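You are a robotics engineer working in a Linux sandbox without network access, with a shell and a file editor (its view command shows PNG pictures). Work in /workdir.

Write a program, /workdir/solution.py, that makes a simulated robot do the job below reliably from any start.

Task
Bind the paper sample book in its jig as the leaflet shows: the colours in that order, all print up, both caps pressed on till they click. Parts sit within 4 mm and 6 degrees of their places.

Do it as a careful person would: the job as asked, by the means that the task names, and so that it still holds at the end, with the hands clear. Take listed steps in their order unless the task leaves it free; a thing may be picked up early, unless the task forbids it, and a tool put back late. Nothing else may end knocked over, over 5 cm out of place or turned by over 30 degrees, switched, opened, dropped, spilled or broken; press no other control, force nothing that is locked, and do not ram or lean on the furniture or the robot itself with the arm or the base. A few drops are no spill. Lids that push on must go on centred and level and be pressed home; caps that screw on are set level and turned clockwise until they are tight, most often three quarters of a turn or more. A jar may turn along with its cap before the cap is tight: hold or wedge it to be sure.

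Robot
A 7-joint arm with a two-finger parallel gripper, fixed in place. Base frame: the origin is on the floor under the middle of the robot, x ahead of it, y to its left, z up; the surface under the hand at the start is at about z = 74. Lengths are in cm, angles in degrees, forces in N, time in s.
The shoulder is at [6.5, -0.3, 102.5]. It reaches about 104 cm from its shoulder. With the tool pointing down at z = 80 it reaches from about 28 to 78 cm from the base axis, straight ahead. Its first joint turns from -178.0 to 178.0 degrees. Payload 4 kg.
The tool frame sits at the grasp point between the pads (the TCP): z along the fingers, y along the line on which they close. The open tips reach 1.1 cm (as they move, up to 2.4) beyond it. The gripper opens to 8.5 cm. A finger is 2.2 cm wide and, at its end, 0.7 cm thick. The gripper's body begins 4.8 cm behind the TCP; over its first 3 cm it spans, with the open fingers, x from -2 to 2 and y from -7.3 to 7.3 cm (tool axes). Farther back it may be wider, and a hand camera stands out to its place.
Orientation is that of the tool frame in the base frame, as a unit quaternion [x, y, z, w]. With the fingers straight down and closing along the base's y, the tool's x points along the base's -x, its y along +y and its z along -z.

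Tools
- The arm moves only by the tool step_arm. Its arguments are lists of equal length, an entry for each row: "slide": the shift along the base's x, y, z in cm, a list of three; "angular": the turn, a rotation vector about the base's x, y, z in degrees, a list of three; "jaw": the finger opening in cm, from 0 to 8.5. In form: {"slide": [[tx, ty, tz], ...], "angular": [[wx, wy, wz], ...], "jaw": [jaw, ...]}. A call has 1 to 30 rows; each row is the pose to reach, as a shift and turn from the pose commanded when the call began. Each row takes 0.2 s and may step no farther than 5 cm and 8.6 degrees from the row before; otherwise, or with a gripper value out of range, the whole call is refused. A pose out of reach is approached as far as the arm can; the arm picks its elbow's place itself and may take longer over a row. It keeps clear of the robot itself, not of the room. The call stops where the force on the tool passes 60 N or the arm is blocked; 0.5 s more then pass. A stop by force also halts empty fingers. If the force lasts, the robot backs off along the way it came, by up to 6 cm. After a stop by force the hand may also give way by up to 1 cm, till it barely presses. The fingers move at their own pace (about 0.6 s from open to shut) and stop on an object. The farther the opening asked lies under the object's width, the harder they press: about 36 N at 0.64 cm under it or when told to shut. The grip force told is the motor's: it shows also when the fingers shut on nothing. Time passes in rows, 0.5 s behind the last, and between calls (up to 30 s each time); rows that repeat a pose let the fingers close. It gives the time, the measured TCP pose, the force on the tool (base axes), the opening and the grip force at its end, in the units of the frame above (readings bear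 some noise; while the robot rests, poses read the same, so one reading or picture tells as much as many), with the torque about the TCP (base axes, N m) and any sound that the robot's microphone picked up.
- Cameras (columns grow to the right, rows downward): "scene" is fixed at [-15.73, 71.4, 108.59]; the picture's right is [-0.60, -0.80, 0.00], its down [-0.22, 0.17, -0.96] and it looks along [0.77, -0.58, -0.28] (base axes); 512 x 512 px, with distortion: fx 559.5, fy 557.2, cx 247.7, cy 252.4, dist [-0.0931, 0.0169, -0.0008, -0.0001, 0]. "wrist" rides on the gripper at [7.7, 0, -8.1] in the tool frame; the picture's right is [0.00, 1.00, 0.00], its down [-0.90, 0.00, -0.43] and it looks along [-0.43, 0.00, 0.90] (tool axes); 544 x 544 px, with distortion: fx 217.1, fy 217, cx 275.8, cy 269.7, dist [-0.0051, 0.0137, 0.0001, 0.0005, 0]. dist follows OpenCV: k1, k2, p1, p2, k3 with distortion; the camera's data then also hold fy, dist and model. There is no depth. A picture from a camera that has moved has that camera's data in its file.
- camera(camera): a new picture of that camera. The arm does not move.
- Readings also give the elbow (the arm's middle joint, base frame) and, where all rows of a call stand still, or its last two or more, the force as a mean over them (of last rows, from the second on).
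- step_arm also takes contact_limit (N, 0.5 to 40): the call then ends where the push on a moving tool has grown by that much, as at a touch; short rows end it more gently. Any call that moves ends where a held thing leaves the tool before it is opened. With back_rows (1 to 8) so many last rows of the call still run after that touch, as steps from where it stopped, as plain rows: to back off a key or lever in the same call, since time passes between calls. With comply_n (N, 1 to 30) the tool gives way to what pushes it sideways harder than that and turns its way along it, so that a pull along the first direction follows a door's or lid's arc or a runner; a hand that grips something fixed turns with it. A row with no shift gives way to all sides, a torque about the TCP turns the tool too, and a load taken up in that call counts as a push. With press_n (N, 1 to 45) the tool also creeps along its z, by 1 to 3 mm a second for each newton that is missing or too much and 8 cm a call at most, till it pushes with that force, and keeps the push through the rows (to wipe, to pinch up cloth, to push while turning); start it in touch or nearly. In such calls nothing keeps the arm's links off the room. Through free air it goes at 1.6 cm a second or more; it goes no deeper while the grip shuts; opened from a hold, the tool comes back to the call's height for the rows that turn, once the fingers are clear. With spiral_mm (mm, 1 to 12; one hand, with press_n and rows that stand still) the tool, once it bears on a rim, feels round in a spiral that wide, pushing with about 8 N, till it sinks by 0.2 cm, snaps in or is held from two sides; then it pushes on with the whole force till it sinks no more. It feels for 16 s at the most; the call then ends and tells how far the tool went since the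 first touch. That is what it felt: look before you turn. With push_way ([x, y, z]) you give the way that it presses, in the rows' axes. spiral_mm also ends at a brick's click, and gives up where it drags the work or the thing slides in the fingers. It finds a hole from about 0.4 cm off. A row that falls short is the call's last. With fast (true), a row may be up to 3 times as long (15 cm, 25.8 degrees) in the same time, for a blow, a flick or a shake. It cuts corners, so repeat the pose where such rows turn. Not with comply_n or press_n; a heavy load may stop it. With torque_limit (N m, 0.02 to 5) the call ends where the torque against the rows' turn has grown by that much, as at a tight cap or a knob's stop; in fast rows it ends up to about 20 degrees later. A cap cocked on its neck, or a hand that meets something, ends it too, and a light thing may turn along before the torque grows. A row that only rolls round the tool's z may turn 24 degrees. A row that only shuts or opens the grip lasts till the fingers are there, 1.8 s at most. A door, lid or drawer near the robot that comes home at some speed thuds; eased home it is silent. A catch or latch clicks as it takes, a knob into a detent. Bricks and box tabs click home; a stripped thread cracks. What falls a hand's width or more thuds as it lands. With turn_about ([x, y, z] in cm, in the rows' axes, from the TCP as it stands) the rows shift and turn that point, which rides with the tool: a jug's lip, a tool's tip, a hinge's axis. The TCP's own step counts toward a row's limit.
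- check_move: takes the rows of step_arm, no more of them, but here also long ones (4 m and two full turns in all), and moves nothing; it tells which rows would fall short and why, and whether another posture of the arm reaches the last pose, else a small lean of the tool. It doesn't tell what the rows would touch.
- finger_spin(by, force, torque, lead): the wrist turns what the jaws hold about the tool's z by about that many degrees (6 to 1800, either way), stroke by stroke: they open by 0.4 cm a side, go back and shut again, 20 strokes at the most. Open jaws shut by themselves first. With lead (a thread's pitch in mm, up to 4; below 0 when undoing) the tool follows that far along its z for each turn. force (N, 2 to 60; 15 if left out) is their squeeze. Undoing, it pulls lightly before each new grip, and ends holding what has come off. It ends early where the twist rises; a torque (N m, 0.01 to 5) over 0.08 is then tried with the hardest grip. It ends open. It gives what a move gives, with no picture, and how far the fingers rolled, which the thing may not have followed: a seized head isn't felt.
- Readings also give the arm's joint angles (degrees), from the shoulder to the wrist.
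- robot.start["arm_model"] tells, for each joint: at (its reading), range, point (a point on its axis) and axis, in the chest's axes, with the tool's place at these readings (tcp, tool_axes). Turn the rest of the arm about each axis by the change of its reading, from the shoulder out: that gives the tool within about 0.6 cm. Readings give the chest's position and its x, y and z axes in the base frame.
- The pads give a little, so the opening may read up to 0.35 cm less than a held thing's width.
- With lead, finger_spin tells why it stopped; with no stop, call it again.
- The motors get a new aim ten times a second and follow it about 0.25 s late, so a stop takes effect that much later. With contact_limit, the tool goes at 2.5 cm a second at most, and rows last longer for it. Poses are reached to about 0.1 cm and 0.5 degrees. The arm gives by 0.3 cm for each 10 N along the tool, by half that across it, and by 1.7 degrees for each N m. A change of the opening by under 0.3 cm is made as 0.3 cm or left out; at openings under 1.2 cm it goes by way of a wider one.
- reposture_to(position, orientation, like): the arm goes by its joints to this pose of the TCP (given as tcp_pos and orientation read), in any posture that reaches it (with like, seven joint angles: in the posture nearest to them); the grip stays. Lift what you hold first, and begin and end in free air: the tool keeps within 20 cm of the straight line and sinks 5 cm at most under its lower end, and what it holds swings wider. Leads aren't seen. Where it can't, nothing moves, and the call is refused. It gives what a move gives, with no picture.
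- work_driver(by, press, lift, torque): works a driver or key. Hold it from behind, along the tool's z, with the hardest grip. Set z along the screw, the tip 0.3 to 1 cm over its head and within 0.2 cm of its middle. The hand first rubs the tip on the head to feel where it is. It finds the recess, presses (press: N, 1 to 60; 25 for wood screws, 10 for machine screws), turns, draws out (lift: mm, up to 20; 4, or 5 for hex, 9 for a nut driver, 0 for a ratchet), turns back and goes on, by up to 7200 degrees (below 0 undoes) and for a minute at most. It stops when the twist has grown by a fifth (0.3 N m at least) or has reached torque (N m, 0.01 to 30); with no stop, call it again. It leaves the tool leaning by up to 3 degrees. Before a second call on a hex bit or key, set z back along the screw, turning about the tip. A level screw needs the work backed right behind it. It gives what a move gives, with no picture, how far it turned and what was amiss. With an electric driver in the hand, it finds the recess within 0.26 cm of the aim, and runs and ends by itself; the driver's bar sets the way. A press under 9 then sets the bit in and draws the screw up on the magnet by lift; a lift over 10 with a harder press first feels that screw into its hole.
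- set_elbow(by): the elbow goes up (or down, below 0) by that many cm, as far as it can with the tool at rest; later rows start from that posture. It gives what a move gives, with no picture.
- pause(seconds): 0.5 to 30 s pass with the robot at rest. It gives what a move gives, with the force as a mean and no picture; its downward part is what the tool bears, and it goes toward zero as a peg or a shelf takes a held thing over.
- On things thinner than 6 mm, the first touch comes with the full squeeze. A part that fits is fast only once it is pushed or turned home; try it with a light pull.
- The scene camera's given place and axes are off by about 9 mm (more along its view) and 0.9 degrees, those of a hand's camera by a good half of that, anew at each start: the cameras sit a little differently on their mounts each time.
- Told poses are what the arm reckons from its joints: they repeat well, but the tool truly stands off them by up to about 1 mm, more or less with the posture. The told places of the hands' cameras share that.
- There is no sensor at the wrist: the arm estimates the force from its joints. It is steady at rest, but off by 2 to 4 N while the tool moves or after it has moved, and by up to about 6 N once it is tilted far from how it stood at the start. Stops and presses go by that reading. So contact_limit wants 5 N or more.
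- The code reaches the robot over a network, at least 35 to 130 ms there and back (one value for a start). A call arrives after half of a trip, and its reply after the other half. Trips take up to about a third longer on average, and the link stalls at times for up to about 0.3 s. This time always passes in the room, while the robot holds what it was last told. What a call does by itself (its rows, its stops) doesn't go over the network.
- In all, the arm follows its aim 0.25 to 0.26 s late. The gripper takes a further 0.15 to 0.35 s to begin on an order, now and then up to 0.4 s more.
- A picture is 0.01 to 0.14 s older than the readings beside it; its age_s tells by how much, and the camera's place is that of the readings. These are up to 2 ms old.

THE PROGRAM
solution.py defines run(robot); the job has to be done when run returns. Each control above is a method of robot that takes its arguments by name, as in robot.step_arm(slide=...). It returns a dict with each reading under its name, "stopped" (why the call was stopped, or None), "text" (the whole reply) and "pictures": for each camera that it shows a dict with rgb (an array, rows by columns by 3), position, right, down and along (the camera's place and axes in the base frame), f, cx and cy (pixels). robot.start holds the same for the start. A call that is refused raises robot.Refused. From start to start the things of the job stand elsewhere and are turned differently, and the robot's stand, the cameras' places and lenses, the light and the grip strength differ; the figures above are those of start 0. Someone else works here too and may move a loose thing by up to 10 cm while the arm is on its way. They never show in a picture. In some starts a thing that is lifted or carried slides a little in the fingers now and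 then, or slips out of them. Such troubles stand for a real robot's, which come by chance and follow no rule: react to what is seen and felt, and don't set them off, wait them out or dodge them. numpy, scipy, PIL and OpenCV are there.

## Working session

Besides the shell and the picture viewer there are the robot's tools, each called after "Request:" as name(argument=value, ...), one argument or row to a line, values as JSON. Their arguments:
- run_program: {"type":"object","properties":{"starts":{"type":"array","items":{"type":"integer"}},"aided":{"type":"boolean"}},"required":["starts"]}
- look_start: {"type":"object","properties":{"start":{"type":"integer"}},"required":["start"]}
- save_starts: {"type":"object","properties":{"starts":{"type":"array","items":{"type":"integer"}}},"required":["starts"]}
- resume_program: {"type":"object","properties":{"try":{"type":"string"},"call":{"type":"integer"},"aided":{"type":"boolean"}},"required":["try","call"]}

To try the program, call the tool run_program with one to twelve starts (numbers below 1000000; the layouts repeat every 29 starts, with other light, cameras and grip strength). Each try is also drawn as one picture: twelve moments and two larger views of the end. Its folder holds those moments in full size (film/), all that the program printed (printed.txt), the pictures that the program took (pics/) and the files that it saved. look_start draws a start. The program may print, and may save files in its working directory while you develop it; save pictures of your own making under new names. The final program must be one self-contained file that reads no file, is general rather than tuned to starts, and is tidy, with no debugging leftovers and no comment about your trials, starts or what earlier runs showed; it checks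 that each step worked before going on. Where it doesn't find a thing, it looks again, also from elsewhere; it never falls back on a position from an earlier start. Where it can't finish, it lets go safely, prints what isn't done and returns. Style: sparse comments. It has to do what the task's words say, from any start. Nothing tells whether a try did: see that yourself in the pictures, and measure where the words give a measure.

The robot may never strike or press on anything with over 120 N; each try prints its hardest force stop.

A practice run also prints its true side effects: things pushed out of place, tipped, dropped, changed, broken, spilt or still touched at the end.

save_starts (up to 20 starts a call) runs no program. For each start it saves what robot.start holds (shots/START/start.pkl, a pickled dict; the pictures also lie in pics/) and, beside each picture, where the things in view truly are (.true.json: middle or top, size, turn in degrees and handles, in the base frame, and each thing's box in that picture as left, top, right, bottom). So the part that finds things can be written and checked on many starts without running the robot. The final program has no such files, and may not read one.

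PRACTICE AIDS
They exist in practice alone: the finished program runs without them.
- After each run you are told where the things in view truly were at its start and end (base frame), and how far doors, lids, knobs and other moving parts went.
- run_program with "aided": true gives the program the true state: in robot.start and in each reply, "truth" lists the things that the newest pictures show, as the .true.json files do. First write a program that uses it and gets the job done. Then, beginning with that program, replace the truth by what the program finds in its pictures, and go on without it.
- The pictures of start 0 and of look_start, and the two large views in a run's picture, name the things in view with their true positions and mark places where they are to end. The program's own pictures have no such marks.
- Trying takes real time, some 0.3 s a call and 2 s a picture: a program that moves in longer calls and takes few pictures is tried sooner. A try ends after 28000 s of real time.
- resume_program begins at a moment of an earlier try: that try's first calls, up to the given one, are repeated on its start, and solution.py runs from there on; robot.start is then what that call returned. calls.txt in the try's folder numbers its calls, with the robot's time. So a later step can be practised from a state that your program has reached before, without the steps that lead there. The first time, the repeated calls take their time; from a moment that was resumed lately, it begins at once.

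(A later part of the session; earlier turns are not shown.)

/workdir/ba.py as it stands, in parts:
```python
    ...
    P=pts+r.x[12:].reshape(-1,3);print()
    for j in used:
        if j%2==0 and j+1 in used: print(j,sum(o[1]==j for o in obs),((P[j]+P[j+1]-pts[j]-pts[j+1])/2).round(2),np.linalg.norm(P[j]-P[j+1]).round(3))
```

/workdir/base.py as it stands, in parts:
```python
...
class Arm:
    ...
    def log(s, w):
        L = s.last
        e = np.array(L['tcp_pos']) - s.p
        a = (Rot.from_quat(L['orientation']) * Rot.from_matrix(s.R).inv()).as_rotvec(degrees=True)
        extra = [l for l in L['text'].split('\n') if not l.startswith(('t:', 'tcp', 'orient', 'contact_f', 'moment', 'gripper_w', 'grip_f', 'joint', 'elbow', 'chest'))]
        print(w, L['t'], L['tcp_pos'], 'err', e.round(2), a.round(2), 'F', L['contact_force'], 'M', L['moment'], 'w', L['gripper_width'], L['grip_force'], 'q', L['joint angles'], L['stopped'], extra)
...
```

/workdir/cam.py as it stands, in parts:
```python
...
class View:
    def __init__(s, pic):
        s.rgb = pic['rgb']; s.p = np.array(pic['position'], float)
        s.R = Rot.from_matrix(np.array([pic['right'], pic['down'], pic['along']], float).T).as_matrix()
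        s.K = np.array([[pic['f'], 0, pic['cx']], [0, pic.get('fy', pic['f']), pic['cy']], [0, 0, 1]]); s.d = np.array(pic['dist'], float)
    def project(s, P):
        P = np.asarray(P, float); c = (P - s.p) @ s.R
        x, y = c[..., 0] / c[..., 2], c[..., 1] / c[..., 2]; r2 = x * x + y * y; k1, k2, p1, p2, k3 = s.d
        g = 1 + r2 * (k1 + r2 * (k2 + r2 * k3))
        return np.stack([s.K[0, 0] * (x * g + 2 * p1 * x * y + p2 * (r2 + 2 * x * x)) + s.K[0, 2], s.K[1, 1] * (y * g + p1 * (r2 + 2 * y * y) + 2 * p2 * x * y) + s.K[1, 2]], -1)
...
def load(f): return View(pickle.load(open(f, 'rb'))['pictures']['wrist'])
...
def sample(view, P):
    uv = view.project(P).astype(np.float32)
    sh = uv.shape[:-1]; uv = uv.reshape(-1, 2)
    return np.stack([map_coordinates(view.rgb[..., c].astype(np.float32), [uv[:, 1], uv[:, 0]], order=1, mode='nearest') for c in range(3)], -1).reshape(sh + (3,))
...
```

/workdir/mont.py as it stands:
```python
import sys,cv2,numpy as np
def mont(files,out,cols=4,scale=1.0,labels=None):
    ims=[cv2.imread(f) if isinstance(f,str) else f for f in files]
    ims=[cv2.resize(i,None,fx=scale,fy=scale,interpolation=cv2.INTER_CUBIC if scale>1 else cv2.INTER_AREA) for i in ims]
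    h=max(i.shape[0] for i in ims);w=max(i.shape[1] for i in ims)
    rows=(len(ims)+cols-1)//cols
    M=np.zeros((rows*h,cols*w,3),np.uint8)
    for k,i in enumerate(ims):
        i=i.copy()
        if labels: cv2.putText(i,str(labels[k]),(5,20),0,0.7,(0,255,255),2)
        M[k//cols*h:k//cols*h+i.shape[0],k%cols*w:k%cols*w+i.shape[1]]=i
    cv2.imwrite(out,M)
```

Request:
run_program(
  starts=[2,5,17],
  aided=true,
)

```text
start 2: the program ran to its end; ended at 64 s after 28 calls; force stops 0; side effects: none; picture: runs/006_start2/film.png
truly, at the start (base frame, cm): binding jig middle [65.0, 32.2, 76.2], turned -134.0 degrees; grey punched board middle [41.1, 29.1, 76.0], turned -45.0 degrees; purple sample pad middle [85.3, -1.7, 76.2], turned -45.0 degrees; blue sample pad middle [43.2, 53.8, 76.2], turned -45.0 degrees; green sample pad middle [80.7, 16.3, 76.2], turned -45.0 degrees; yellow sample pad middle [29.8, 40.4, 76.2], turned -45.0 degrees; orange sample pad middle [74.0, 9.6, 76.2], turned -45.0 degrees; red sample pad middle [47.8, 35.8, 76.2], turned -45.0 degrees; pink sample pad middle [92.0, 5.0, 76.2], turned -45.0 degrees; white sample pad middle [36.5, 47.1, 76.2], turned -45.0 degrees; black title board middle [54.5, 42.5, 76.0], turned -45.0 degrees; brass binding post middle [65.8, 3.6, 79.0], turned -45.0 degrees; brass binding post middle [70.1, -0.6, 79.0], turned -45.0 degrees; brass post cap middle [60.1, 1.4, 75.8], turned 48.0 degrees; sample book board middle [60.9, 22.7, 74.9], turned -45.0 degrees
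truly, at the end (base frame, cm): binding jig middle [65.0, 32.2, 76.2], turned -134.0 degrees; grey punched board middle [41.1, 29.1, 76.0], turned -45.0 degrees; purple sample pad middle [85.3, -1.7, 76.2], turned -45.0 degrees; blue sample pad middle [43.2, 53.8, 76.2], turned -45.0 degrees; green sample pad middle [80.7, 16.3, 76.2], turned -45.0 degrees; yellow sample pad middle [29.8, 40.4, 76.2], turned -45.0 degrees; orange sample pad middle [74.0, 9.6, 76.2], turned -45.0 degrees; red sample pad middle [47.8, 35.8, 76.2], turned -45.0 degrees; pink sample pad middle [92.0, 5.0, 76.2], turned -45.0 degrees; white sample pad middle [36.5, 47.1, 76.2], turned -45.0 degrees; black title board middle [54.5, 42.5, 76.0], turned -45.0 degrees; brass binding post middle [65.8, 3.6, 79.0], turned -45.0 degrees; brass binding post middle [70.1, -0.6, 79.0], turned -45.0 degrees; brass post cap middle [60.1, 1.4, 75.8], turned 48.0 degrees; sample book board middle [60.9, 22.7, 74.9], turned -45.0 degrees
like [57.8 12.3  0.  98.8 -0.1 46.9  0.2]
snap 1
like [26.8 12.3  0.  98.8 -0.1 46.9  0.2]
snap 2
like [-4.2 12.3  0.  98.8 -0.1 46.9  0.2]
snap 3
like [46.2 36.5  0.  90.4 -0.  53.1  0.1]
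snap 4
like [ 46.1  30.2   0.  122.7   0.9  -7.9  -0.7]
snap 5
like [41.5 40.2  0.  83.  -0.  56.8 74.9]
snap 6
like [ 43.3  46.4   0.   70.2  -0.   63.4 143.1]
snap 7
like [ 43.3  40.4   0.   55.2  -0.   84.4 143.1]
snap 8
like [ 28.   48.9   0.   75.1 -30.5  69.2 122.8]
snap 9
like [  64.5   49.     0.    75.    30.5   69.2 -122.5]
snap 10
like [ 50.9  40.2   0.   83.   -0.   56.8 -74.6]
snap 11
like [  49.2   46.4    0.    70.2   -0.    63.4 -142.8]
snap 12
like [46.2 41.8  0.  56.3 -0.  81.9  0.1]
snap 13
like [ 46.2  27.2   0.  108.5  -0.   44.3   0.2]
snap 14

start 5: the program ran to its end; ended at 64 s after 28 calls; force stops 0; side effects: none; picture: runs/006_start5/film.png
truly, at the start (base frame, cm): binding jig middle [57.9, 38.7, 76.3], turned -151.0 degrees; grey punched board middle [30.5, 39.7, 76.0], turned -45.0 degrees; purple sample pad middle [74.7, 8.9, 76.2], turned -45.0 degrees; blue sample pad middle [32.6, 64.4, 76.2], turned -45.0 degrees; green sample pad middle [70.1, 26.9, 76.2], turned -45.0 degrees; yellow sample pad middle [19.2, 51.0, 76.2], turned -45.0 degrees; orange sample pad middle [63.4, 20.2, 76.2], turned -45.0 degrees; red sample pad middle [37.2, 46.4, 76.2], turned -45.0 degrees; pink sample pad middle [81.4, 15.6, 76.2], turned -45.0 degrees; white sample pad middle [25.9, 57.7, 76.2], turned -45.0 degrees; black title board middle [43.9, 53.1, 76.0], turned -45.0 degrees; brass binding post middle [55.2, 14.2, 79.0], turned -45.0 degrees; brass binding post middle [59.5, 10.0, 79.0], turned -45.0 degrees; brass post cap middle [61.5, -2.7, 74.8], turned 121.0 degrees; brass post cap middle [34.3, 23.8, 74.6], turned -106.0 degrees; sample book board middle [50.3, 33.3, 74.9], turned -45.0 degrees
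truly, at the end (base frame, cm): binding jig middle [57.9, 38.7, 76.3], turned -151.0 degrees; grey punched board middle [30.5, 39.7, 76.0], turned -45.0 degrees; purple sample pad middle [74.7, 8.9, 76.2], turned -45.0 degrees; blue sample pad middle [32.6, 64.4, 76.2], turned -45.0 degrees; green sample pad middle [70.1, 26.9, 76.2], turned -45.0 degrees; yellow sample pad middle [19.2, 51.0, 76.2], turned -45.0 degrees; orange sample pad middle [63.4, 20.2, 76.2], turned -45.0 degrees; red sample pad middle [37.2, 46.4, 76.2], turned -45.0 degrees; pink sample pad middle [81.4, 15.6, 76.2], turned -45.0 degrees; white sample pad middle [25.9, 57.7, 76.2], turned -45.0 degrees; black title board middle [43.9, 53.1, 76.0], turned -45.0 degrees; brass binding post middle [55.2, 14.2, 79.0], turned -45.0 degrees; brass binding post middle [59.5, 10.0, 79.0], turned -45.0 degrees; brass post cap middle [61.5, -2.7, 74.8], turned 121.0 degrees; brass post cap middle [34.3, 23.8, 74.6], turned -106.0 degrees; sample book board middle [50.3, 33.3, 74.9], turned -45.0 degrees
like [57.8 12.3  0.  98.7 -0.1 47.   0.3]
snap 1
like [26.8 12.3  0.  98.7 -0.1 47.   0.3]
snap 2
like [-4.2 12.3  0.  98.7 -0.1 47.   0.3]
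snap 3
like [61.3 39.1  0.  85.2  0.  55.7  0.2]
snap 4
like [ 61.3  31.9   0.  118.4   1.3  -5.3  -1.2]
snap 5
like [56.8 42.9  0.  77.4  0.  59.7 74.7]
snap 6
like [ 58.5  49.5   0.   63.6   0.   66.9 143. ]
snap 7
like [ 58.5  44.5   0.   47.4   0.   88.1 143. ]
snap 8
like [ 43.8  51.6   0.   69.1 -30.1  71.8 120.5]
snap 9
like [  78.9   51.6    0.    69.    30.2   71.7 -120.2]
snap 10
like [ 65.9  42.9   0.   77.4   0.   59.7 -74.4]
snap 11
like [  64.2   49.5    0.    63.6    0.    66.9 -142.7]
snap 12
like [61.4 45.8  0.  48.5  0.  85.7  0.1]
snap 13
like [ 61.3  29.5   0.  104.    0.   46.5   0.2]
snap 14

start 17: the program ran to its end; ended at 65 s after 28 calls; force stops 0; side effects: none; picture: runs/006_start17/film.png
truly, at the start (base frame, cm): binding jig middle [62.5, 9.6, 76.3], turned 42.0 degrees; grey punched board middle [44.6, 25.5, 76.0], turned -45.0 degrees; purple sample pad middle [88.8, -5.2, 76.2], turned -45.0 degrees; blue sample pad middle [46.7, 50.3, 76.2], turned -45.0 degrees; green sample pad middle [84.2, 12.8, 76.2], turned -45.0 degrees; yellow sample pad middle [33.3, 36.8, 76.2], turned -45.0 degrees; orange sample pad middle [77.5, 6.1, 76.2], turned -45.0 degrees; red sample pad middle [51.3, 32.2, 76.2], turned -45.0 degrees; pink sample pad middle [95.5, 1.5, 76.2], turned -45.0 degrees; white sample pad middle [40.0, 43.6, 76.2], turned -45.0 degrees; black title board middle [58.1, 39.0, 76.0], turned -45.0 degrees; brass binding post middle [69.4, 0.1, 79.0], turned -45.0 degrees; brass binding post middle [73.6, -4.2, 79.0], turned -45.0 degrees; brass post cap middle [85.4, -9.3, 75.8], turned -27.0 degrees; brass post cap middle [69.5, 5.6, 75.8], turned -76.0 degrees; sample book board middle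 [64.4, 19.2, 74.9], turned -45.0 degrees
truly, at the end (base frame, cm): binding jig middle [62.5, 9.6, 76.3], turned 42.0 degrees; grey punched board middle [44.6, 25.5, 76.0], turned -45.0 degrees; purple sample pad middle [88.8, -5.2, 76.2], turned -45.0 degrees; blue sample pad middle [46.7, 50.3, 76.2], turned -45.0 degrees; yellow sample pad middle [33.3, 36.8, 76.2], turned -45.0 degrees; red sample pad middle [51.3, 32.2, 76.2], turned -45.0 degrees; pink sample pad middle [95.5, 1.5, 76.2], turned -45.0 degrees; white sample pad middle [40.0, 43.6, 76.2], turned -45.0 degrees; black title board middle [58.1, 39.0, 76.0], turned -45.0 degrees; brass binding post middle [73.6, -4.2, 79.0], turned -45.0 degrees; brass post cap middle [85.4, -9.3, 75.8], turned -27.0 degrees; sample book board middle [64.4, 19.2, 74.9], turned -45.0 degrees
like [57.8 12.3  0.  98.8 -0.1 46.9  0.2]
snap 1
like [26.8 12.3  0.  98.8 -0.1 46.9  0.2]
snap 2
like [-4.2 12.3  0.  98.8 -0.1 46.9  0.3]
snap 3
like [41.  36.5  0.  90.3  0.  53.2  0.1]
snap 4
like [ 40.9  30.2   0.  122.7   0.7  -7.8  -0.6]
snap 5
like [36.2 40.2  0.  83.   0.  56.8 74.9]
snap 6
like [ 38.   46.4   0.   70.2   0.   63.4 143.1]
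snap 7
like [ 38.   40.4   0.   55.1   0.   84.4 143.1]
snap 8
like [ 22.7  49.    0.   75.1 -30.5  69.3 122.7]
snap 9
like [  59.2   49.     0.    75.    30.5   69.2 -122.5]
snap 10
like [ 45.7  40.2   0.   83.    0.   56.8 -74.6]
snap 11
like [  43.9   46.4    0.    70.2    0.    63.4 -142.8]
snap 12
like [41.  41.8  0.  56.2  0.  82.   0.1]
snap 13
like [ 40.9  27.2   0.  108.4   0.   44.4   0.2]
snap 14
```

```bash
cd /workdir; sed -i "s/^for R0 in.*//; s/^    for j in used:/    for j in []:/" ba.py; for s in 2 5 17; do python3 ba.py runs/006_start$s $s; done; python3 -c "
from mont import *
from cam import *
ims=[load(f'runs/006_start{s}/snap_{n:03d}.pkl').rgb[:,:,::-1] for s in (2,5,17) for n in (1,2,3)]
mont(ims,'v/a.png',3,0.85)
"
```

```text
65
rms [0.15395983 0.11694829] 0.10794634358772726 t [ 0.061  0.028 -0.451] rot [-0.55  0.1  -0.03] [ 0. -0. -0.  0. -0.]
4 6 [0.11 0.1 ] [0.05 0.09] | 5 6 [0.12 0.04] [0.09 0.12] | 6 4 [-0.13 -0.08] [0.08 0.08] | 7 4 [-0.18 -0.08] [0.09 0.11] | 8 7 [0.22 0.08] [0.09 0.09] | 9 10 [ 0.03 -0.08] [0.1  0.04] | 10 6 [-0.11  0.12] [0.05 0.13] | 11 4 [ 0.16 -0.15] [0.05 0.02] | 12 6 [-0.14  0.02] [0.15 0.06] | 13 6 [-0.08  0.11] [0.08 0.06] | 14 6 [ 0.   -0.02] [0.04 0.03] | 
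rms [0.12382443 0.09952074] 0.0796787552349798 t [ 0.028 -0.023 -0.408] rot [-0.46  0.08 -0.04] [-0.42 -0.47 -0.88  0.22 -0.08]
4 6 [0.06 0.08] [0.08 0.05] | 5 6 [ 0.12 -0.02] [0.03 0.09] | 6 4 [-0.14 -0.06] [0.1  0.06] | 7 4 [-0.14  0.01] [0.07 0.08] | 8 7 [0.09 0.02] [0.11 0.06] | 9 10 [ 0.02 -0.06] [0.06 0.06] | 10 6 [-0.1   0.14] [0.05 0.1 ] | 11 4 [ 0.17 -0.13] [0.05 0.07] | 12 6 [-0.04  0.03] [0.11 0.1 ] | 13 6 [-0.14 -0.  ] [0.07 0.07] | 14 6 [ 0.04 -0.01] [0.05 0.04] | 
64
rms [0.168147   0.15225633] 0.09007678954012022 t [-0.033  0.391 -0.579] rot [-0.11  0.    0.37] [ 0.  0.  0.  0. -0.]
4 7 [ 0.01 -0.14] [0.2  0.16] | 5 5 [ 0.02 -0.13] [0.06 0.12] | 6 4 [0.25 0.27] [0.15 0.06] | 7 7 [-0.13 -0.16] [0.09 0.13] | 8 7 [0.18 0.02] [0.06 0.05] | 9 10 [-0.06  0.01] [0.1 0.1] | 10 2 [-0.23  0.21] [0.05 0.03] | 11 6 [-0.01  0.07] [0.1  0.02] | 12 5 [0.02 0.01] [0.1  0.04] | 13 6 [0.18 0.11] [0.15 0.1 ] | 14 5 [-0.06  0.04] [0.1  0.03] | 
rms [0.10346223 0.1174223 ] 0.056991330077764246 t [-0.077  0.352 -0.54 ] rot [-0.04 -0.07  0.42] [ 0.18 -0.75 -0.65 -0.32  0.07]
4 7 [ 0.04 -0.09] [0.08 0.13] | 5 5 [ 0.05 -0.11] [0.04 0.08] | 6 4 [0.19 0.24] [0.1  0.08] | 7 7 [-0.03 -0.05] [0.06 0.04] | 8 7 [-0.02 -0.06] [0.06 0.05] | 9 10 [-0.05  0.01] [0.05 0.07] | 10 2 [-0.24  0.26] [0.01 0.04] | 11 6 [0.   0.03] [0.06 0.05] | 12 5 [0.08 0.02] [0.05 0.08] | 13 6 [0.02 0.04] [0.08 0.02] | 14 5 [-0.1   0.01] [0.1  0.05] | 
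62
rms [0.28844305 0.13312248] 0.09002866256453501 t [ 0.234  0.007 -0.23 ] rot [ 0.25 -0.2  -0.45] [-0.  0. -0.  0. -0.]
4 6 [ 0.1  -0.09] [0.08 0.03] | 5 4 [-0.74  0.08] [0.1  0.07] | 6 4 [0.01 0.12] [0.06 0.04] | 7 4 [ 0.08 -0.02] [0.05 0.07] | 8 7 [-0.03  0.15] [0.06 0.05] | 9 10 [ 0.01 -0.03] [0.1 0.1] | 10 4 [-0.05  0.01] [0.1  0.08] | 11 4 [ 0.1  -0.05] [0.07 0.02] | 12 7 [ 0.03 -0.03] [0.13 0.11] | 13 5 [ 0.61 -0.19] [0.16 0.13] | 14 7 [-0.18  0.08] [0.17 0.16] | 
rms [0.2551186  0.09803144] 0.07744113082351589 t [ 0.202  0.053 -0.375] rot [ 0.29 -0.25 -0.43] [ 1.67 -0.53  0.32  0.01  0.14]
4 6 [ 0.1  -0.09] [0.12 0.04] | 5 4 [-0.72  0.06] [0.11 0.1 ] | 6 4 [-0.02  0.12] [0.01 0.04] | 7 4 [0.2  0.07] [0.09 0.01] | 8 7 [-0.17  0.04] [0.08 0.06] | 9 10 [ 0.02 -0.02] [0.07 0.1 ] | 10 4 [-0.02  0.01] [0.09 0.08] | 11 4 [ 0.09 -0.07] [0.04 0.02] | 12 7 [ 0.04 -0.01] [0.08 0.07] | 13 5 [ 0.39 -0.06] [0.16 0.17] | 14 7 [-0.15 -0.  ] [0.15 0.06] | 
```

View /workdir/v/a.png

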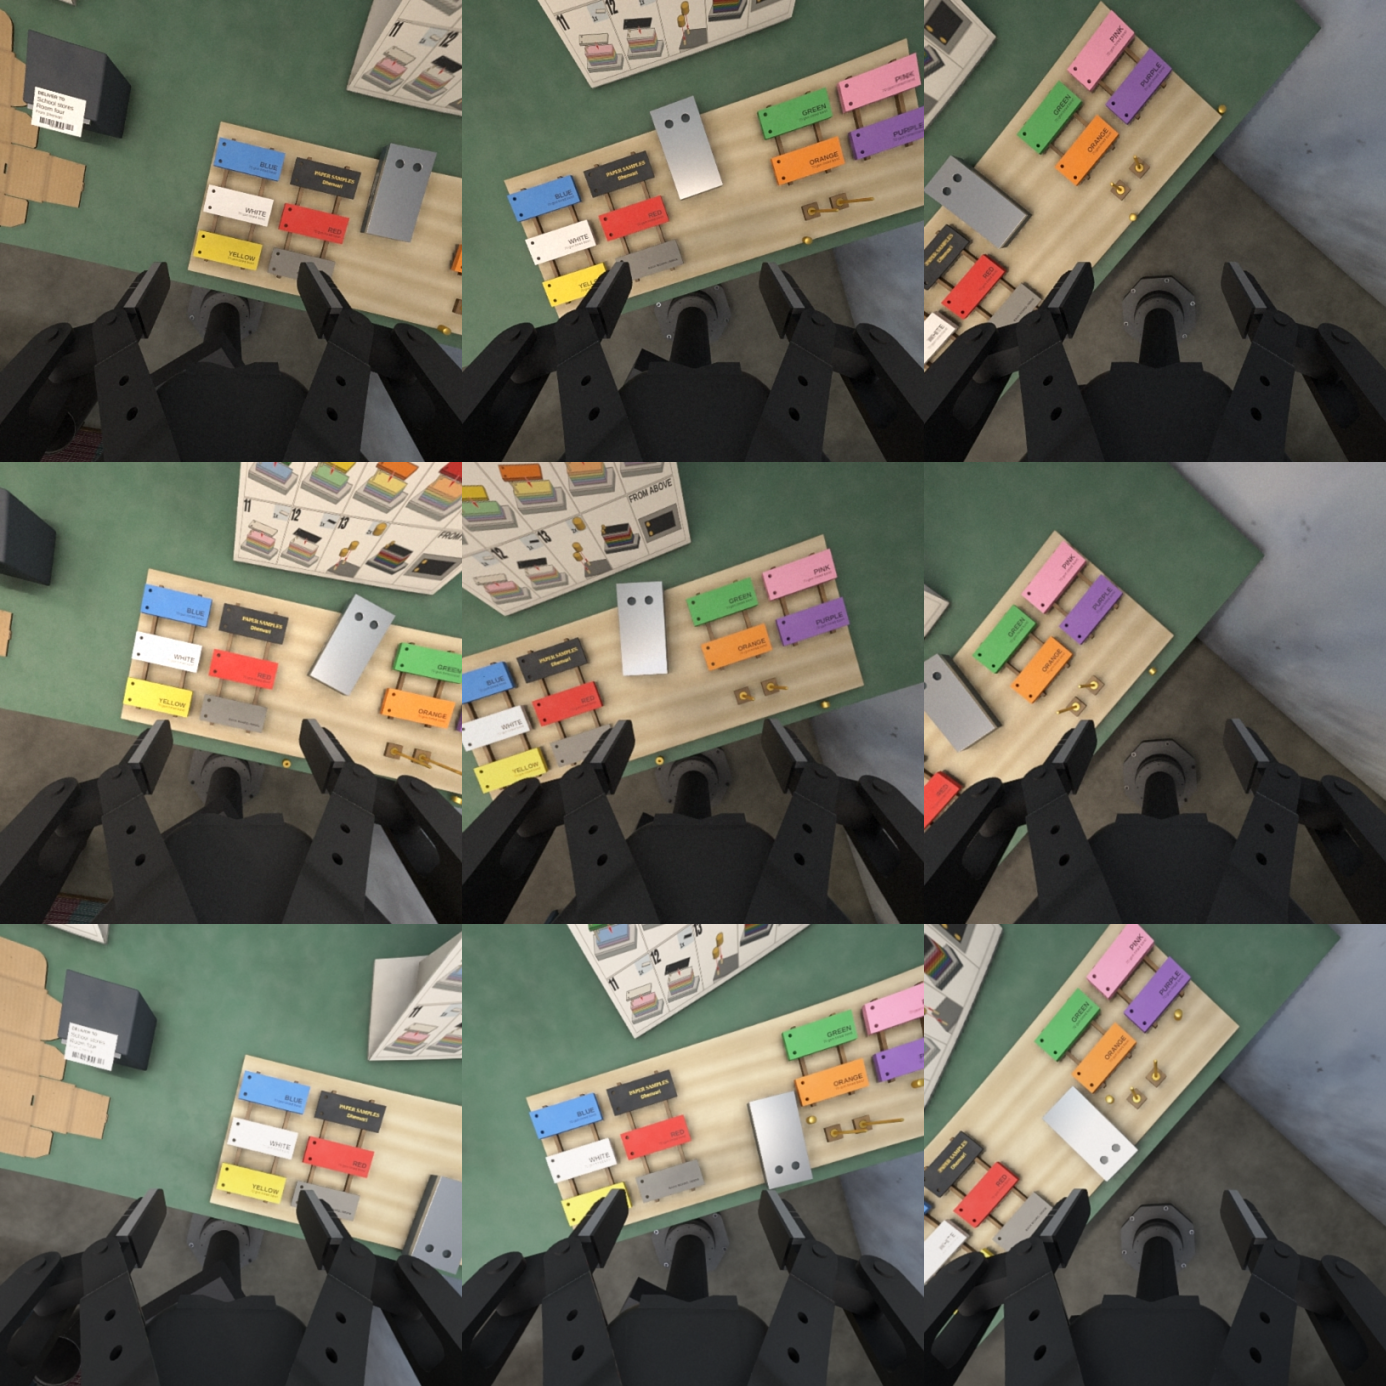

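```bash
cd /workdir; cat > col.py <<'E'
from cam import *
import json,os
rows={}
for s in sorted(int(d) for d in os.listdir('shots')):
    v=View(pickle.load(open(f'shots/{s}/start.pkl','rb'))['pictures']['wrist'])
    T={t['name']:t for c in('scene','wrist') for t in json.load(open(f'shots/{s}/pics/000_{c}.true.json'))['things']}
    B=np.array(T['red sample pad']['centre'])+[13.05,-13.05,0];u=np.array([1,-1,0])/2**.5;w=np.array([1,1,0])/2**.5
    def med(P):
        uv=v.project(P);ok=(uv[:,0]>3)&(uv[:,0]<540)&(uv[:,1]>3)&(uv[:,1]<300)&((P-v.p)@v.R[:,2]>5)
        return np.median(sample(v,P[ok]),0) if ok.mean()>.15 else None
    g=np.array([[a,b] for a in np.linspace(-40,40,30) for b in (-14.5,14.5,-5,5)])
    wood=med(np.r_[B[:2],75.2]+g[:,:1]*u+g[:,1:]*w)
    if wood is None: continue
    rows.setdefault('woodraw',[]).append(wood)
    g=np.array([[a,b] for a in np.linspace(-40,40,30) for b in (19,21)]);c=med(np.r_[B[:2],74]+g[:,:1]*u+g[:,1:]*w)
    if c is not None: rows.setdefault('table',[]).append(c/wood)
    for n,t in T.items():
        if not('pad' in n or 'punched' in n or 'title' in n or 'jig' in n): continue
        a=np.radians(t['yaw']);uu=np.array([np.cos(a),np.sin(a),0]);ww=np.array([-uu[1],uu[0],0])
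        g=np.array([[a,b] for a in np.linspace(-4,4,9) for b in (-1,0,1)])
        c=med(np.r_[t['centre'][:2],t['foot_top_z'][1]]+g[:,:1]*uu+g[:,1:]*ww)
        if c is not None: rows.setdefault(n,[]).append(c/wood)
np.set_printoptions(precision=2,suppress=True)
for n,r in rows.items():
    r=np.array(r);print(n,len(r),np.median(r,0),r.min(0),r.max(0))
r=np.array(rows['woodraw']);print((r/r[:,1:2]).min(0),(r/r[:,1:2]).max(0))
E
python3 col.py;  python3 -c "
from mont import *
S=[4,6,7,10,13,14,18,20,22,23,26,28]
mont([cv2.imread(f'shots/{s}/pics/000_wrist.png')[:400] for s in S],'v/a.png',4,0.65,S)
"
```

```text
woodraw 32 [197.89 175.76 146.08] [152.41 143.24 117.31] [254.29 234.18 195.37]
grey punched board 32 [0.78 0.83 0.95] [0.74 0.77 0.89] [0.84 0.89 1.04]
blue sample pad 21 [0.51 0.88 1.55] [0.47 0.76 1.33] [0.57 0.91 1.64]
yellow sample pad 26 [1.24 1.28 0.64] [1.   1.07 0.55] [1.43 1.46 0.85]
red sample pad 30 [1.16 0.44 0.49] [1.   0.4  0.45] [1.26 0.49 0.55]
white sample pad 22 [1.28 1.4  1.68] [1.   1.1  1.33] [1.43 1.54 1.84]
table 16 [0.48 0.68 0.69] [0.45 0.6  0.6 ] [0.51 0.72 0.73]
black title board 24 [0.38 0.41 0.48] [0.34 0.37 0.41] [0.62 0.62 0.54]
binding jig 14 [1.   1.1  1.34] [0.77 0.88 1.12] [1.16 1.28 1.55]
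orange sample pad 2 [1.16 0.83 0.49] [1.12 0.82 0.44] [1.19 0.84 0.54]
[1.03 1.   0.76] [1.17 1.   0.9 ]
```

View /workdir/v/a.png

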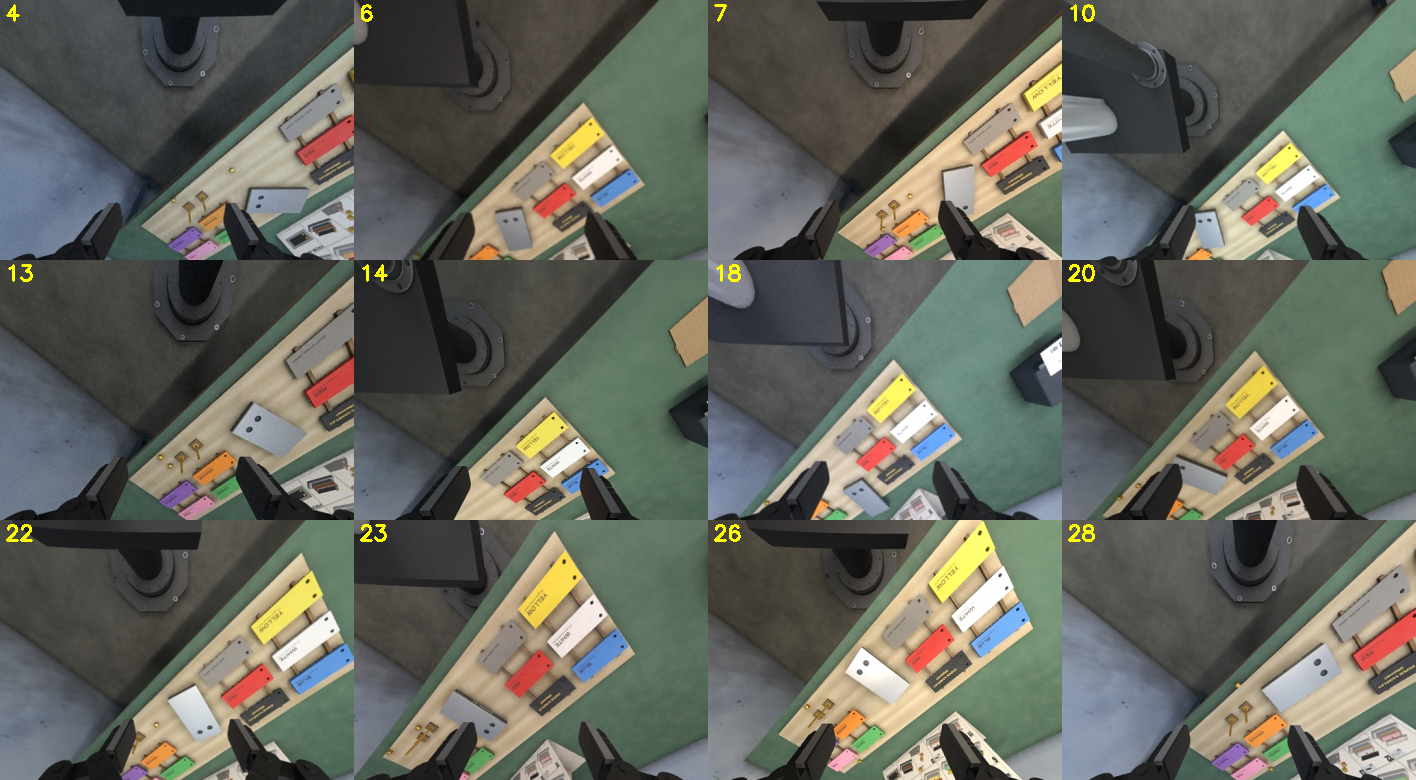

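```bash
cd /workdir; mkdir -p src; cat > src/a_head.py <<'E'
"""Binds the paper sample book: posts into the jig, ten leaves over them, two caps on top.

Lengths are in cm, angles in degrees. A pose is a pair (position, rotation matrix).
"""
from dataclasses import dataclass

import cv2
import numpy as np
from scipy.ndimage import gaussian_filter1d
from scipy.optimize import least_squares
from scipy.spatial.transform import Rotation

# The leaflet's order, from the bottom up, with each leaf's colour beside the tray's wood.
LEAVES = {
    'grey': (0.78, 0.83, 0.95), 'purple': (0.78, 0.60, 1.30), 'blue': (0.51, 0.88, 1.55),
    'green': (0.50, 1.00, 0.72), 'yellow': (1.22, 1.26, 0.64), 'orange': (1.20, 0.86, 0.49),
    'red': (1.16, 0.44, 0.49), 'pink': (1.22, 0.98, 1.30), 'white': (1.25, 1.38, 1.62),
    'black': (0.38, 0.41, 0.48)}
WOOD = np.array([1.12, 1.0, 0.83])

BENCH_Z = 74.0
TRAY_RISE, RAIL_RISE = 1.2, 0.7
HOLE_X, HOLE_Y = 5.55, 1.7
POST_LENGTH, POST_RADIUS, HEAD_RADIUS, HEAD_HEIGHT = 7.6, 0.3, 0.8, 0.6
CAP_RADIUS, CAP_HEIGHT = 0.8, 1.2
CAMERA_AT = np.array([7.7, 0.0, -8.1])
UP = np.array([0.0, 0.0, 1.0])


@dataclass(frozen=True)
class Plate:
    """A flat box with two holes at its +x end; its origin is the middle of its top."""
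    length: float
    width: float
    height: float
    hole: float


PAD = Plate(13.5, 5.6, 0.7, 0.36)
BOARD = Plate(13.5, 5.6, 0.3, 0.36)
JIG = Plate(18.0, 9.0, 2.2, 0.86)
HOLES = np.array([[HOLE_X, HOLE_Y, 0.0], [HOLE_X, -HOLE_Y, 0.0]])


class Trouble(Exception):
    """A step did not work."""


def plate_of(name):
    return BOARD if name in ('grey', 'black') else PAD


def unit(v):
    return v / np.linalg.norm(v, axis=-1, keepdims=True)


def turn(degrees):
    return cv2.Rodrigues(np.radians(np.array(degrees, float)))[0]


def turn_of(R):
    return Rotation.from_matrix(R).as_rotvec(degrees=True)


def heading(yaw):
    return np.array([np.cos(np.radians(yaw)), np.sin(np.radians(yaw)), 0.0])


def yaw_of(v):
    return np.degrees(np.arctan2(v[1], v[0]))


def wrap(angle):
    return (angle + 180) % 360 - 180


def at_height(p, z):
    return np.array([p[0], p[1], z])


def gap(a, b):
    return np.hypot(a[0] - b[0], a[1] - b[1])


def tool_axes(yaw, tilt=0.0):
    """Fingers down with the camera on the side of yaw; a positive tilt raises the camera."""
    return turn([0, 0, yaw]) @ turn([0, -tilt, 0]) @ np.diag([1.0, -1.0, -1.0])


def tip_reach(opening):
    return np.interp(opening, [0, 1.7, 2.5, 4.0, 5.65, 7.05, 8.5], [2.45, 2.46, 2.42, 2.29, 2.02, 1.67, 1.13])

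E
cat > src/b_view.py <<'E'

class View:
    """A hand camera picture. lens holds the corrections: shift, turn, focal length, centre."""

    def __init__(self, picture, lens, opening):
        self.rgb = picture['rgb'].astype(np.float32)
        self.picture, self.opening = picture, opening
        axes = np.array([picture['right'], picture['down'], picture['along']], float).T
        self.told = np.array(picture['position'], float), Rotation.from_matrix(axes).as_matrix()
        self.dist = np.array(picture.get('dist', np.zeros(5)), float)
        self.correct(lens)

    def correct(self, lens):
        pic = self.picture
        self.p = self.told[0] + self.told[1] @ lens[:3]
        self.R = self.told[1] @ turn(lens[3:6])
        self.f = np.array([pic['f'], pic.get('fy', pic['f'])]) + lens[6]
        self.c = np.array([pic['cx'], pic['cy']]) - 0.5 + lens[7:9]

    def project(self, points):
        local = (np.asarray(points, float) - self.p) @ self.R
        depth = np.maximum(local[..., 2], 1e-3)
        x, y = np.clip(local[..., 0] / depth, -3, 3), np.clip(local[..., 1] / depth, -3, 3)
        k1, k2, p1, p2, k3 = self.dist
        r2 = x * x + y * y
        radial = 1 + r2 * (k1 + r2 * (k2 + r2 * k3))
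        return self.c + self.f * np.stack([x * radial + 2 * p1 * x * y + p2 * (r2 + 2 * x * x),
                                           y * radial + 2 * p2 * x * y + p1 * (r2 + 2 * y * y)], -1)

    def clear(self, uv):
        """Whether pixels lie in the picture and are not hidden by the gripper."""
        inside = np.all((uv > 4) & (uv < np.array(self.rgb.shape[1::-1]) - 5), -1)
        across, below = np.abs(uv[..., 0] - self.hand_uv[0]), uv[..., 1] - self.hand_uv[1]
        inner = 9.3 * self.opening - 8
        outer = inner + 42 + 0.8 * np.maximum(below, 0)
        return inside & ((below < -8) | ((across < inner) & (below < 105)) | ((across > outer) & (below < 45)))

    @property
    def hand_uv(self):
        p, R = self.tool
        return self.project(p + R @ [1.1, 0, tip_reach(self.opening)])

    def sample(self, uv, image=None):
        flat = uv.reshape(-1, uv.shape[-2], 2).astype(np.float32)
        image = self.rgb if image is None else image
        values = cv2.remap(image, flat, None, cv2.INTER_LINEAR, borderMode=cv2.BORDER_REPLICATE)
        return values.reshape(uv.shape[:-1] + image.shape[2:])

    def colour(self, points):
        """The median colour at those of the points that can be seen."""
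        uv = self.project(points)
        seen = self.clear(uv)
        return np.median(self.sample(uv[seen]), 0) if seen.any() else np.full(3, np.nan)

    def chart(self, centre, radius, scale):
        """The level plane through centre as seen from above: places, colours, visibility."""
        steps = np.arange(-int(radius * scale), int(radius * scale) + 1) / scale
        places = centre + np.stack(np.meshgrid(steps, steps) + (np.zeros((len(steps),) * 2),), -1)
        uv = self.project(places)
        return places, self.sample(uv), self.clear(uv)

    def edges(self, uv, normal, span, image):
        """The offset of the best edge along each normal, and how strong it is."""
        steps = np.arange(-span - 1.5, span + 1.6, 0.25)
        profile = self.sample(uv[:, None] + steps[:, None] * normal[:, None], image)
        slope = 4 * gaussian_filter1d(profile, 2.4, axis=1, order=1, mode='nearest')
        strength = np.linalg.norm(slope, axis=-1) if slope.ndim == 3 else np.maximum(-slope, 0)
        left, mid, right = strength[:, :-2], strength[:, 1:-1], strength[:, 2:]
        steps = steps[1:-1]
        peaks = (mid >= left) & (mid > right) & (np.abs(steps) <= span)
        best = np.argmax(peaks * mid * np.exp(-0.7 * (steps / span) ** 2), 1)
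        rows = np.arange(len(uv))
        a, b, c = left[rows, best], mid[rows, best], right[rows, best]
        offset = steps[best] + 0.125 * (c - a) / np.maximum(2 * b - a - c, 1e-6)
        return offset, b * peaks[rows, best]


def fit(views, outline, start, sigma, spans, images=None, hidden=None):
    """Fits a model to edges. outline(x, view) gives points, tangents, outward ways and weights.

    Returns the parameters and the share of the whole outline that lies on an edge.
    """
    start, sigma = np.array(start, float), np.array(sigma, float)
    x, share = start.copy(), 0.0
    nudges = np.diag(np.minimum(sigma, 1.0) * 0.01)
    for span in spans:
        rows, offsets, weights, total = [], [], [], 0.0
        for index, view in enumerate(views):
            points, tangent, outward, weight = outline(x, view)
            total += weight.sum()
            uv = view.project(points)
            along = view.project(points + 0.01 * tangent) - uv
            normal = unit(along[:, ::-1] * [1, -1] + 1e-9)
            normal *= np.sign(np.sum(normal * (view.project(points + 0.01 * outward) - uv), 1))[:, None]
            offset, strength = view.edges(uv, normal, span, images[index] if images else None)
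            weight = weight * view.clear(uv) * np.clip(strength / 6 - 0.4, 0, 1)
            if hidden:
                weight = weight * ~hidden(view, points)
            moved = [view.project(outline(x + d, view)[0]) - uv for d in nudges]
            rows.append(np.sum(np.array(moved) * normal, -1).T / nudges.diagonal())
            offsets.append(np.where(weight > 0, offset, 0))
            weights.append(weight)
        J, offset, weight = np.vstack(rows), np.concatenate(offsets), np.concatenate(weights)
        step = np.zeros(len(x))
        for scale in np.geomspace(span, max(span / 6, 0.3), 5):
            w = weight / (1 + ((offset - J @ step) / scale) ** 2) ** 2 / scale ** 2
            step = np.linalg.solve(J.T * w @ J + np.diag(sigma ** -2), J.T * w @ offset + (start - x) / sigma ** 2)
        x += step
        share = np.sum((weight > 0) * np.minimum(2 * weight, 1) * (np.abs(offset - J @ step) < 0.8)) / max(total, 1)
    return x, share


def circle(centre, R, radius, count=24):
    angles = np.arange(count) * 2 * np.pi / count
    out = np.outer(np.cos(angles), R[:, 0]) + np.outer(np.sin(angles), R[:, 1])
    return centre + radius * out, np.cross(R[:, 2], out), out, np.ones(count)


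def join(parts):
    return [np.concatenate(column) for column in zip(*parts)]


def plate_outline(plate, pose, view, holes=True):
    p, R = pose
    half = plate.length / 2, plate.width / 2
    parts = []
    for axis, sign in ((0, 1), (0, -1), (1, 1), (1, -1)):
        out, along = sign * R[:, axis], R[:, 1 - axis]
        steps = np.linspace(0.3 - half[1 - axis], half[1 - axis] - 0.3, 20 + 10 * axis)
        points = p + half[axis] * out + np.outer(steps, along)
        # A side face that shows as a sliver blurs the top's edge.
        sight = view.p - points
        sliver = view.f[0] * plate.height * (sight @ out) / np.sum(sight ** 2, 1)
        weight = np.where(sliver < 0.5, 1.0, np.where(sliver < 4, 0.05, 0.5))
        parts.append((points, np.tile(along, (len(steps), 1)), np.tile(out, (len(steps), 1)), weight))
    if holes:
        parts += [circle(p + R @ hole, R, plate.hole) for hole in HOLES]
    return join(parts)


def fit_plate(views, plate, pose, sigma, spans, holes=True, hidden=None):
    """Refines a plate's pose; sigma bounds the shift and the turn along its own axes."""
    def moved(x):
        return pose[0] + pose[1] @ x[:3], pose[1] @ turn(x[3:])

    x, share = fit(views, lambda x, view: plate_outline(plate, moved(x), view, holes),
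                   np.zeros(6), sigma, spans, hidden=hidden)
    return moved(x), share


def find_rectangles(view, plate, centre, radius):
    """Level poses at which all four sides of the plate's top lie on edges, the best first."""
    scale = 4
    places, colours, seen = view.chart(centre, radius, scale)
    smooth = cv2.GaussianBlur(np.log(colours + 25), (0, 0), 0.7)
    gx, gy = cv2.Sobel(smooth, -1, 1, 0) / 8, cv2.Sobel(smooth, -1, 0, 1) / 8
    diff, mixed = np.sum(gx * gx - gy * gy, -1) * seen, np.sum(2 * gx * gy, -1) * seen
    size = len(places)
    a, b = round(plate.length * scale / 2), round(plate.width * scale / 2)
    best, best_yaw = np.zeros((size, size), np.float32), np.zeros((size, size))
    for yaw in range(0, 180, 3):
        M = cv2.getRotationMatrix2D(((size - 1) / 2,) * 2, yaw, 1)
        ends = cv2.warpAffine(diff * np.float32(np.cos(np.radians(2 * yaw)))
                              + mixed * np.float32(np.sin(np.radians(2 * yaw))), M, (size, size))
        sides = cv2.blur(cv2.dilate(np.clip(-ends, 0, 0.01) ** 0.5, np.ones((3, 1))), (2 * a - 1, 1))
        ends = cv2.blur(cv2.dilate(np.clip(ends, 0, 0.01) ** 0.5, np.ones((1, 3))), (1, 2 * b - 1))
        score = 10 * (np.roll(sides, b, 0) * np.roll(sides, -b, 0) * np.roll(ends, a, 1) * np.roll(ends, -a, 1)).clip(0) ** 0.25
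        score = cv2.warpAffine(cv2.blur(score, (3, 3)), M, (size, size), flags=cv2.WARP_INVERSE_MAP | cv2.INTER_LINEAR)
        best_yaw[score > best] = yaw
        best = np.maximum(best, score)
    peaks = np.argwhere((best == cv2.dilate(best, np.ones((9, 9)))) & (best > 0.5))
    peaks = sorted(map(tuple, peaks), key=lambda ij: -best[ij])[:30]
    return [(places[ij], turn([0, 0, best_yaw[ij]])) for ij in peaks]


def on_plate(pose, xs, ys):
    return pose[0] + np.array([[x, y, 0.0] for x in xs for y in ys]) @ pose[1].T


def hole_contrast(view, plate, pose):
    """How much darker than their surroundings the plate's holes are, the fainter of the two."""
    contrasts = []
    for centre in pose[0] + HOLES @ pose[1].T:
        inner = view.colour(circle(centre, pose[1], 0.45 * plate.hole, 8)[0]).sum()
        outer = view.colour(circle(centre, pose[1], plate.hole + 0.45, 12)[0]).sum()
        contrasts.append(1 - inner / outer)
    return np.nan_to_num(np.min(contrasts))


def name_leaf(view, pose):
    """The leaf that the colour within the rectangle fits best, and the misfit."""
    patches = [view.colour(on_plate(pose, np.linspace(x - 1.5, x + 1.5, 7), np.linspace(y - 1, y + 1, 5)))
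               for x in (-4.6, 0, 4.6) for y in (-1.2, 1.2)]
    colour = np.log(np.nanmedian(patches, 0) / WOOD + 1e-3)
    around = view.sample(view.project(on_plate(pose, np.linspace(-12, 12, 25), np.linspace(-8, 8, 17))))
    tint = np.log(around / WOOD + 1e-3)
    woody = np.ptp(tint, axis=1) < 0.16
    level = np.percentile(tint[woody, 1], 60) if woody.sum() > 20 else np.log(185)
    misfits = {}
    for name, expected in LEAVES.items():
        error = colour - level - np.log(expected)
        misfits[name] = np.hypot(np.linalg.norm(error - error.mean()), 0.5 * error.mean())
    name = min(misfits, key=misfits.get)
    spread = np.nanmedian(np.abs(np.log(np.array(patches) / WOOD + 1e-3) - colour).max(1))
    return name, misfits[name] + spread


def print_offset(view, pose):
    """How far along the leaf the light print on it lies."""
    xs, ys = np.linspace(-6, 6, 49), np.linspace(-2, 2, 17)
    red = view.sample(view.project(on_plate(pose, xs, ys)))[:, 0].reshape(len(xs), len(ys))
    ink = np.maximum(red - 1.3 * np.median(red), 0).sum(1)
    return ink @ xs / (ink.sum() + 1e-6)


def reversed_pose(pose):
    return pose[0], pose[1] @ turn([0, 0, 180])


LEVEL = (0.5, 0.5, 1e-3, 1e-2, 1e-2, 4)


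def find_leaves(view, centre, radius):
    """Maps the names of the leaves that lie flat around centre (at their undersides) to poses."""
    found = {}
    for pose in find_rectangles(view, PAD, centre + 0.6 * UP, radius):
        name, misfit = name_leaf(view, pose)
        if name in found or not misfit < 0.33:
            continue
        plate = plate_of(name)
        pose = at_height(pose[0], centre[2] + plate.height), pose[1]
        pose, share = fit_plate([view], plate, pose, LEVEL, (4, 2), holes=False)
        if name == 'black':
            evidence = [-print_offset(view, way) / 5 for way in (pose, reversed_pose(pose))]
        else:
            evidence = [hole_contrast(view, plate, way) for way in (pose, reversed_pose(pose))]
        if share > 0.55 and max(evidence) > 0.1:
            pose = pose if evidence[0] > evidence[1] else reversed_pose(pose)
            found[name] = fit_plate([view], plate, pose, LEVEL, (2, 1.5))[0]
    return found


def find_jig(view, centre, radius):
    """The empty jig's pose, if it shows around centre (at its top)."""
    for pose in find_rectangles(view, JIG, centre, radius):
        pose, share = fit_plate([view], JIG, pose, LEVEL, (4, 2), holes=False)
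        pose = max((pose, reversed_pose(pose)), key=lambda way: hole_contrast(view, JIG, way))
        colour = view.colour(on_plate(pose, np.linspace(-7, 3, 6), (-3, 0, 3)))
        if share > 0.4 and hole_contrast(view, JIG, pose) > 0.2 and np.ptp(colour) < 0.3 * colour.max():
            return fit_plate([view], JIG, pose, LEVEL, (2, 1.5))[0]
    return None

E
cat > off.py <<'E'
import pickle, glob, json, time, os
for f in sorted(glob.glob('/workdir/src/[a-y]_*.py')): exec(compile(open(f).read(), f, 'exec'))
np.set_printoptions(precision=2, suppress=True, linewidth=200)
def truth(s):
    T = []
    for c in ('scene', 'wrist'):
        for t in json.load(open(f'/workdir/shots/{s%29}/pics/000_{c}.true.json'))['things']:
            if not any(u['name'] == t['name'] and u['centre'] == t['centre'] for u in T): T.append(t)
    return T
def snap(f, lens=None):
    r = pickle.load(open(f, 'rb')); L = r.get('last', r)
    v = View(r['pictures']['wrist'], np.zeros(9) if lens is None else lens, L['gripper_width'])
    v.tool = np.array(L['tcp_pos']), Rotation.from_quat(L['orientation']).as_matrix()
    return v
E
cat > t1.py <<'E'
from off import *
def test(v,s,c,rad):
    T=truth(s); t0=time.time()
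    F=find_leaves(v,at_height(c,75.9),rad); J=find_jig(v,at_height(c,77.4),rad)
    out=[]
    if J is not None: F['jig']=J
    for n in list(LEAVES)+['jig']:
        t=[t for t in T if t['name'].startswith(n) or t['name'].endswith(n)][0]
        P=on_plate((np.array(t['centre']),turn([0,0,t['yaw']])),(-6.7,6.7),(-2.8,2.8))
        vis=v.clear(v.project(P)).all() and np.linalg.norm(np.array(t['centre'])-v.p)<62 and gap(t['centre'],c)<rad-8
        if n in F:
            e=gap(F[n][0],t['centre']);a=wrap(yaw_of(F[n][1][:,0])-180-t['yaw'])
            out.append(f"{n}:{e:.1f}"+(f'/{a:.0f}' if abs(a)>2 else '')+(' BAD!!' if e>2 or abs(a)>6 else ''))
        elif vis: out.append(f'MISS-{n}')
    print(s,' '.join(out),f'{time.time()-t0:.1f}s')
for s in (2,5,17):
    for n in (1,2,3):
        v=snap(f'runs/006_start{s}/snap_{n:03d}.pkl'); test(v,s,v.p,48)
for s in range(0,29):
    v=snap(f'shots/{s}/start.pkl'); test(v,s,v.p+[10,5,0],48)
E
python3 t1.py
```

```text
2 blue:0.1 yellow:0.3 red:0.3 white:0.2 black:0.3 jig:0.6 0.4s
2 blue:0.5 green:0.1 orange:0.2 red:0.4 pink:0.1 white:0.6 black:0.3 jig:0.1 0.4s
2 purple:0.2 green:0.3 orange:0.3 pink:0.2 jig:0.8 0.4s
5 grey:0.4 blue:0.3 yellow:0.5 orange:0.9 red:0.3 white:0.4 black:0.2 jig:0.5 0.4s
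5 purple:0.5 green:0.1 orange:0.3 red:0.8 pink:0.5 black:0.7 jig:0.3 0.5s
5 purple:0.3 green:0.7 orange:0.6 pink:0.4 0.5s
17 blue:0.4 yellow:0.4 red:0.5 white:0.4 black:0.7 0.5s
17 MISS-grey blue:0.2 green:0.7 orange:0.7 red:0.2 white:0.0 black:0.4 jig:0.5 0.4s
17 purple:0.8 green:0.6 orange:0.5 red:0.1 pink:0.8 black:0.3 jig:0.1 0.5s
0 grey:0.4 blue:0.3 yellow:0.3 red:0.3 white:0.3 black:0.3 0.5s
1 MISS-grey green:0.5 orange:0.5 red:0.4 pink:0.6 black:0.4 0.5s
2 grey:0.3 blue:0.8 green:1.3 yellow:0.4 orange:1.0 red:0.6 white:0.6 0.5s
3 grey:0.8 blue:1.0 green:0.3 yellow:1.0 red:0.7 white:1.0 black:0.7 jig:0.6 0.4s
4 MISS-grey purple:0.9 jig:0.9 0.5s
5 grey:0.4 blue:0.8 green:0.8 yellow:0.5 orange:0.7 red:0.5 white:0.6 black:0.7 jig:0.9 0.4s
6 grey:0.8 yellow:0.6 red:0.9 white:0.5 jig:1.8 0.4s
7 grey:0.3 purple:0.4 orange:0.3 red:0.3 black:0.3 0.6s
8 grey:0.3 yellow:0.5 red:0.3 white:0.4 black:0.2 0.5s
9 grey:0.2 blue:0.6 yellow:0.2 red:0.4 white:0.4 black:0.5 jig:0.8 0.5s
10 grey:1.1 yellow:1.1 red:1.2 white:1.4 black:1.5 jig:1.2 0.4s
11 purple:0.4 orange:0.2 jig:0.2 0.4s
12 grey:0.2 blue:0.5 yellow:0.3 red:0.3 white:0.5 black:0.5 jig:0.5 0.5s
13 purple:0.3 pink:0.3 jig:0.7 0.4s
14 grey:0.8 yellow:0.3 red:0.8 white:0.3 black:1.0 0.5s
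15 grey:0.3 purple:0.7 orange:0.5 red:0.3 pink:0.8 black:0.4 jig:0.2 0.5s
16 MISS-grey blue:1.0 red:0.5 black:0.5 jig:0.8 0.4s
17 grey:0.4 purple:0.3 yellow:54.1 BAD!! MISS-orange red:0.4 black:0.5 jig:0.1 0.4s
18 grey:0.8 blue:0.8 yellow:0.7 red:0.8 white:0.6 black:0.8 jig:0.9 0.4s
19 grey:0.7 blue:0.7 yellow:0.6 red:0.6 white:0.7 black:0.7 jig:15.2/-179 BAD!! 0.5s
20 grey:0.6 blue:0.3 yellow:0.5 red:0.6 MISS-white black:0.2 0.5s
21 MISS-grey purple:0.4 green:0.4 orange:0.2 red:0.4 pink:0.4 black:0.5 jig:0.3 0.4s
22 grey:0.6 blue:1.2 green:0.7 yellow:1.1 orange:0.6 red:0.7 white:1.1 jig:0.5 0.4s
23 grey:0.7 blue:0.7 yellow:0.6 red:0.6 white:0.7 black:0.6 jig:0.6 0.5s
24 MISS-grey blue:1.0 green:1.0 yellow:0.9 red:1.0 white:0.9 black:1.0 jig:0.8 0.4s
25 grey:1.2 green:0.8 orange:0.7 red:1.2 black:1.3 jig:0.8 0.4s
26 grey:0.3 blue:0.6 green:0.8 yellow:0.3 orange:0.6 red:0.4 white:0.4 black:0.6 jig:0.3 0.5s
27 purple:0.9 orange:0.7 red:3.0/-180 BAD!! pink:0.9 jig:1.1 0.5s
28 MISS-grey purple:0.1 orange:0.2 red:2.0/180 BAD!! pink:0.2 jig:0.4 0.5s
```

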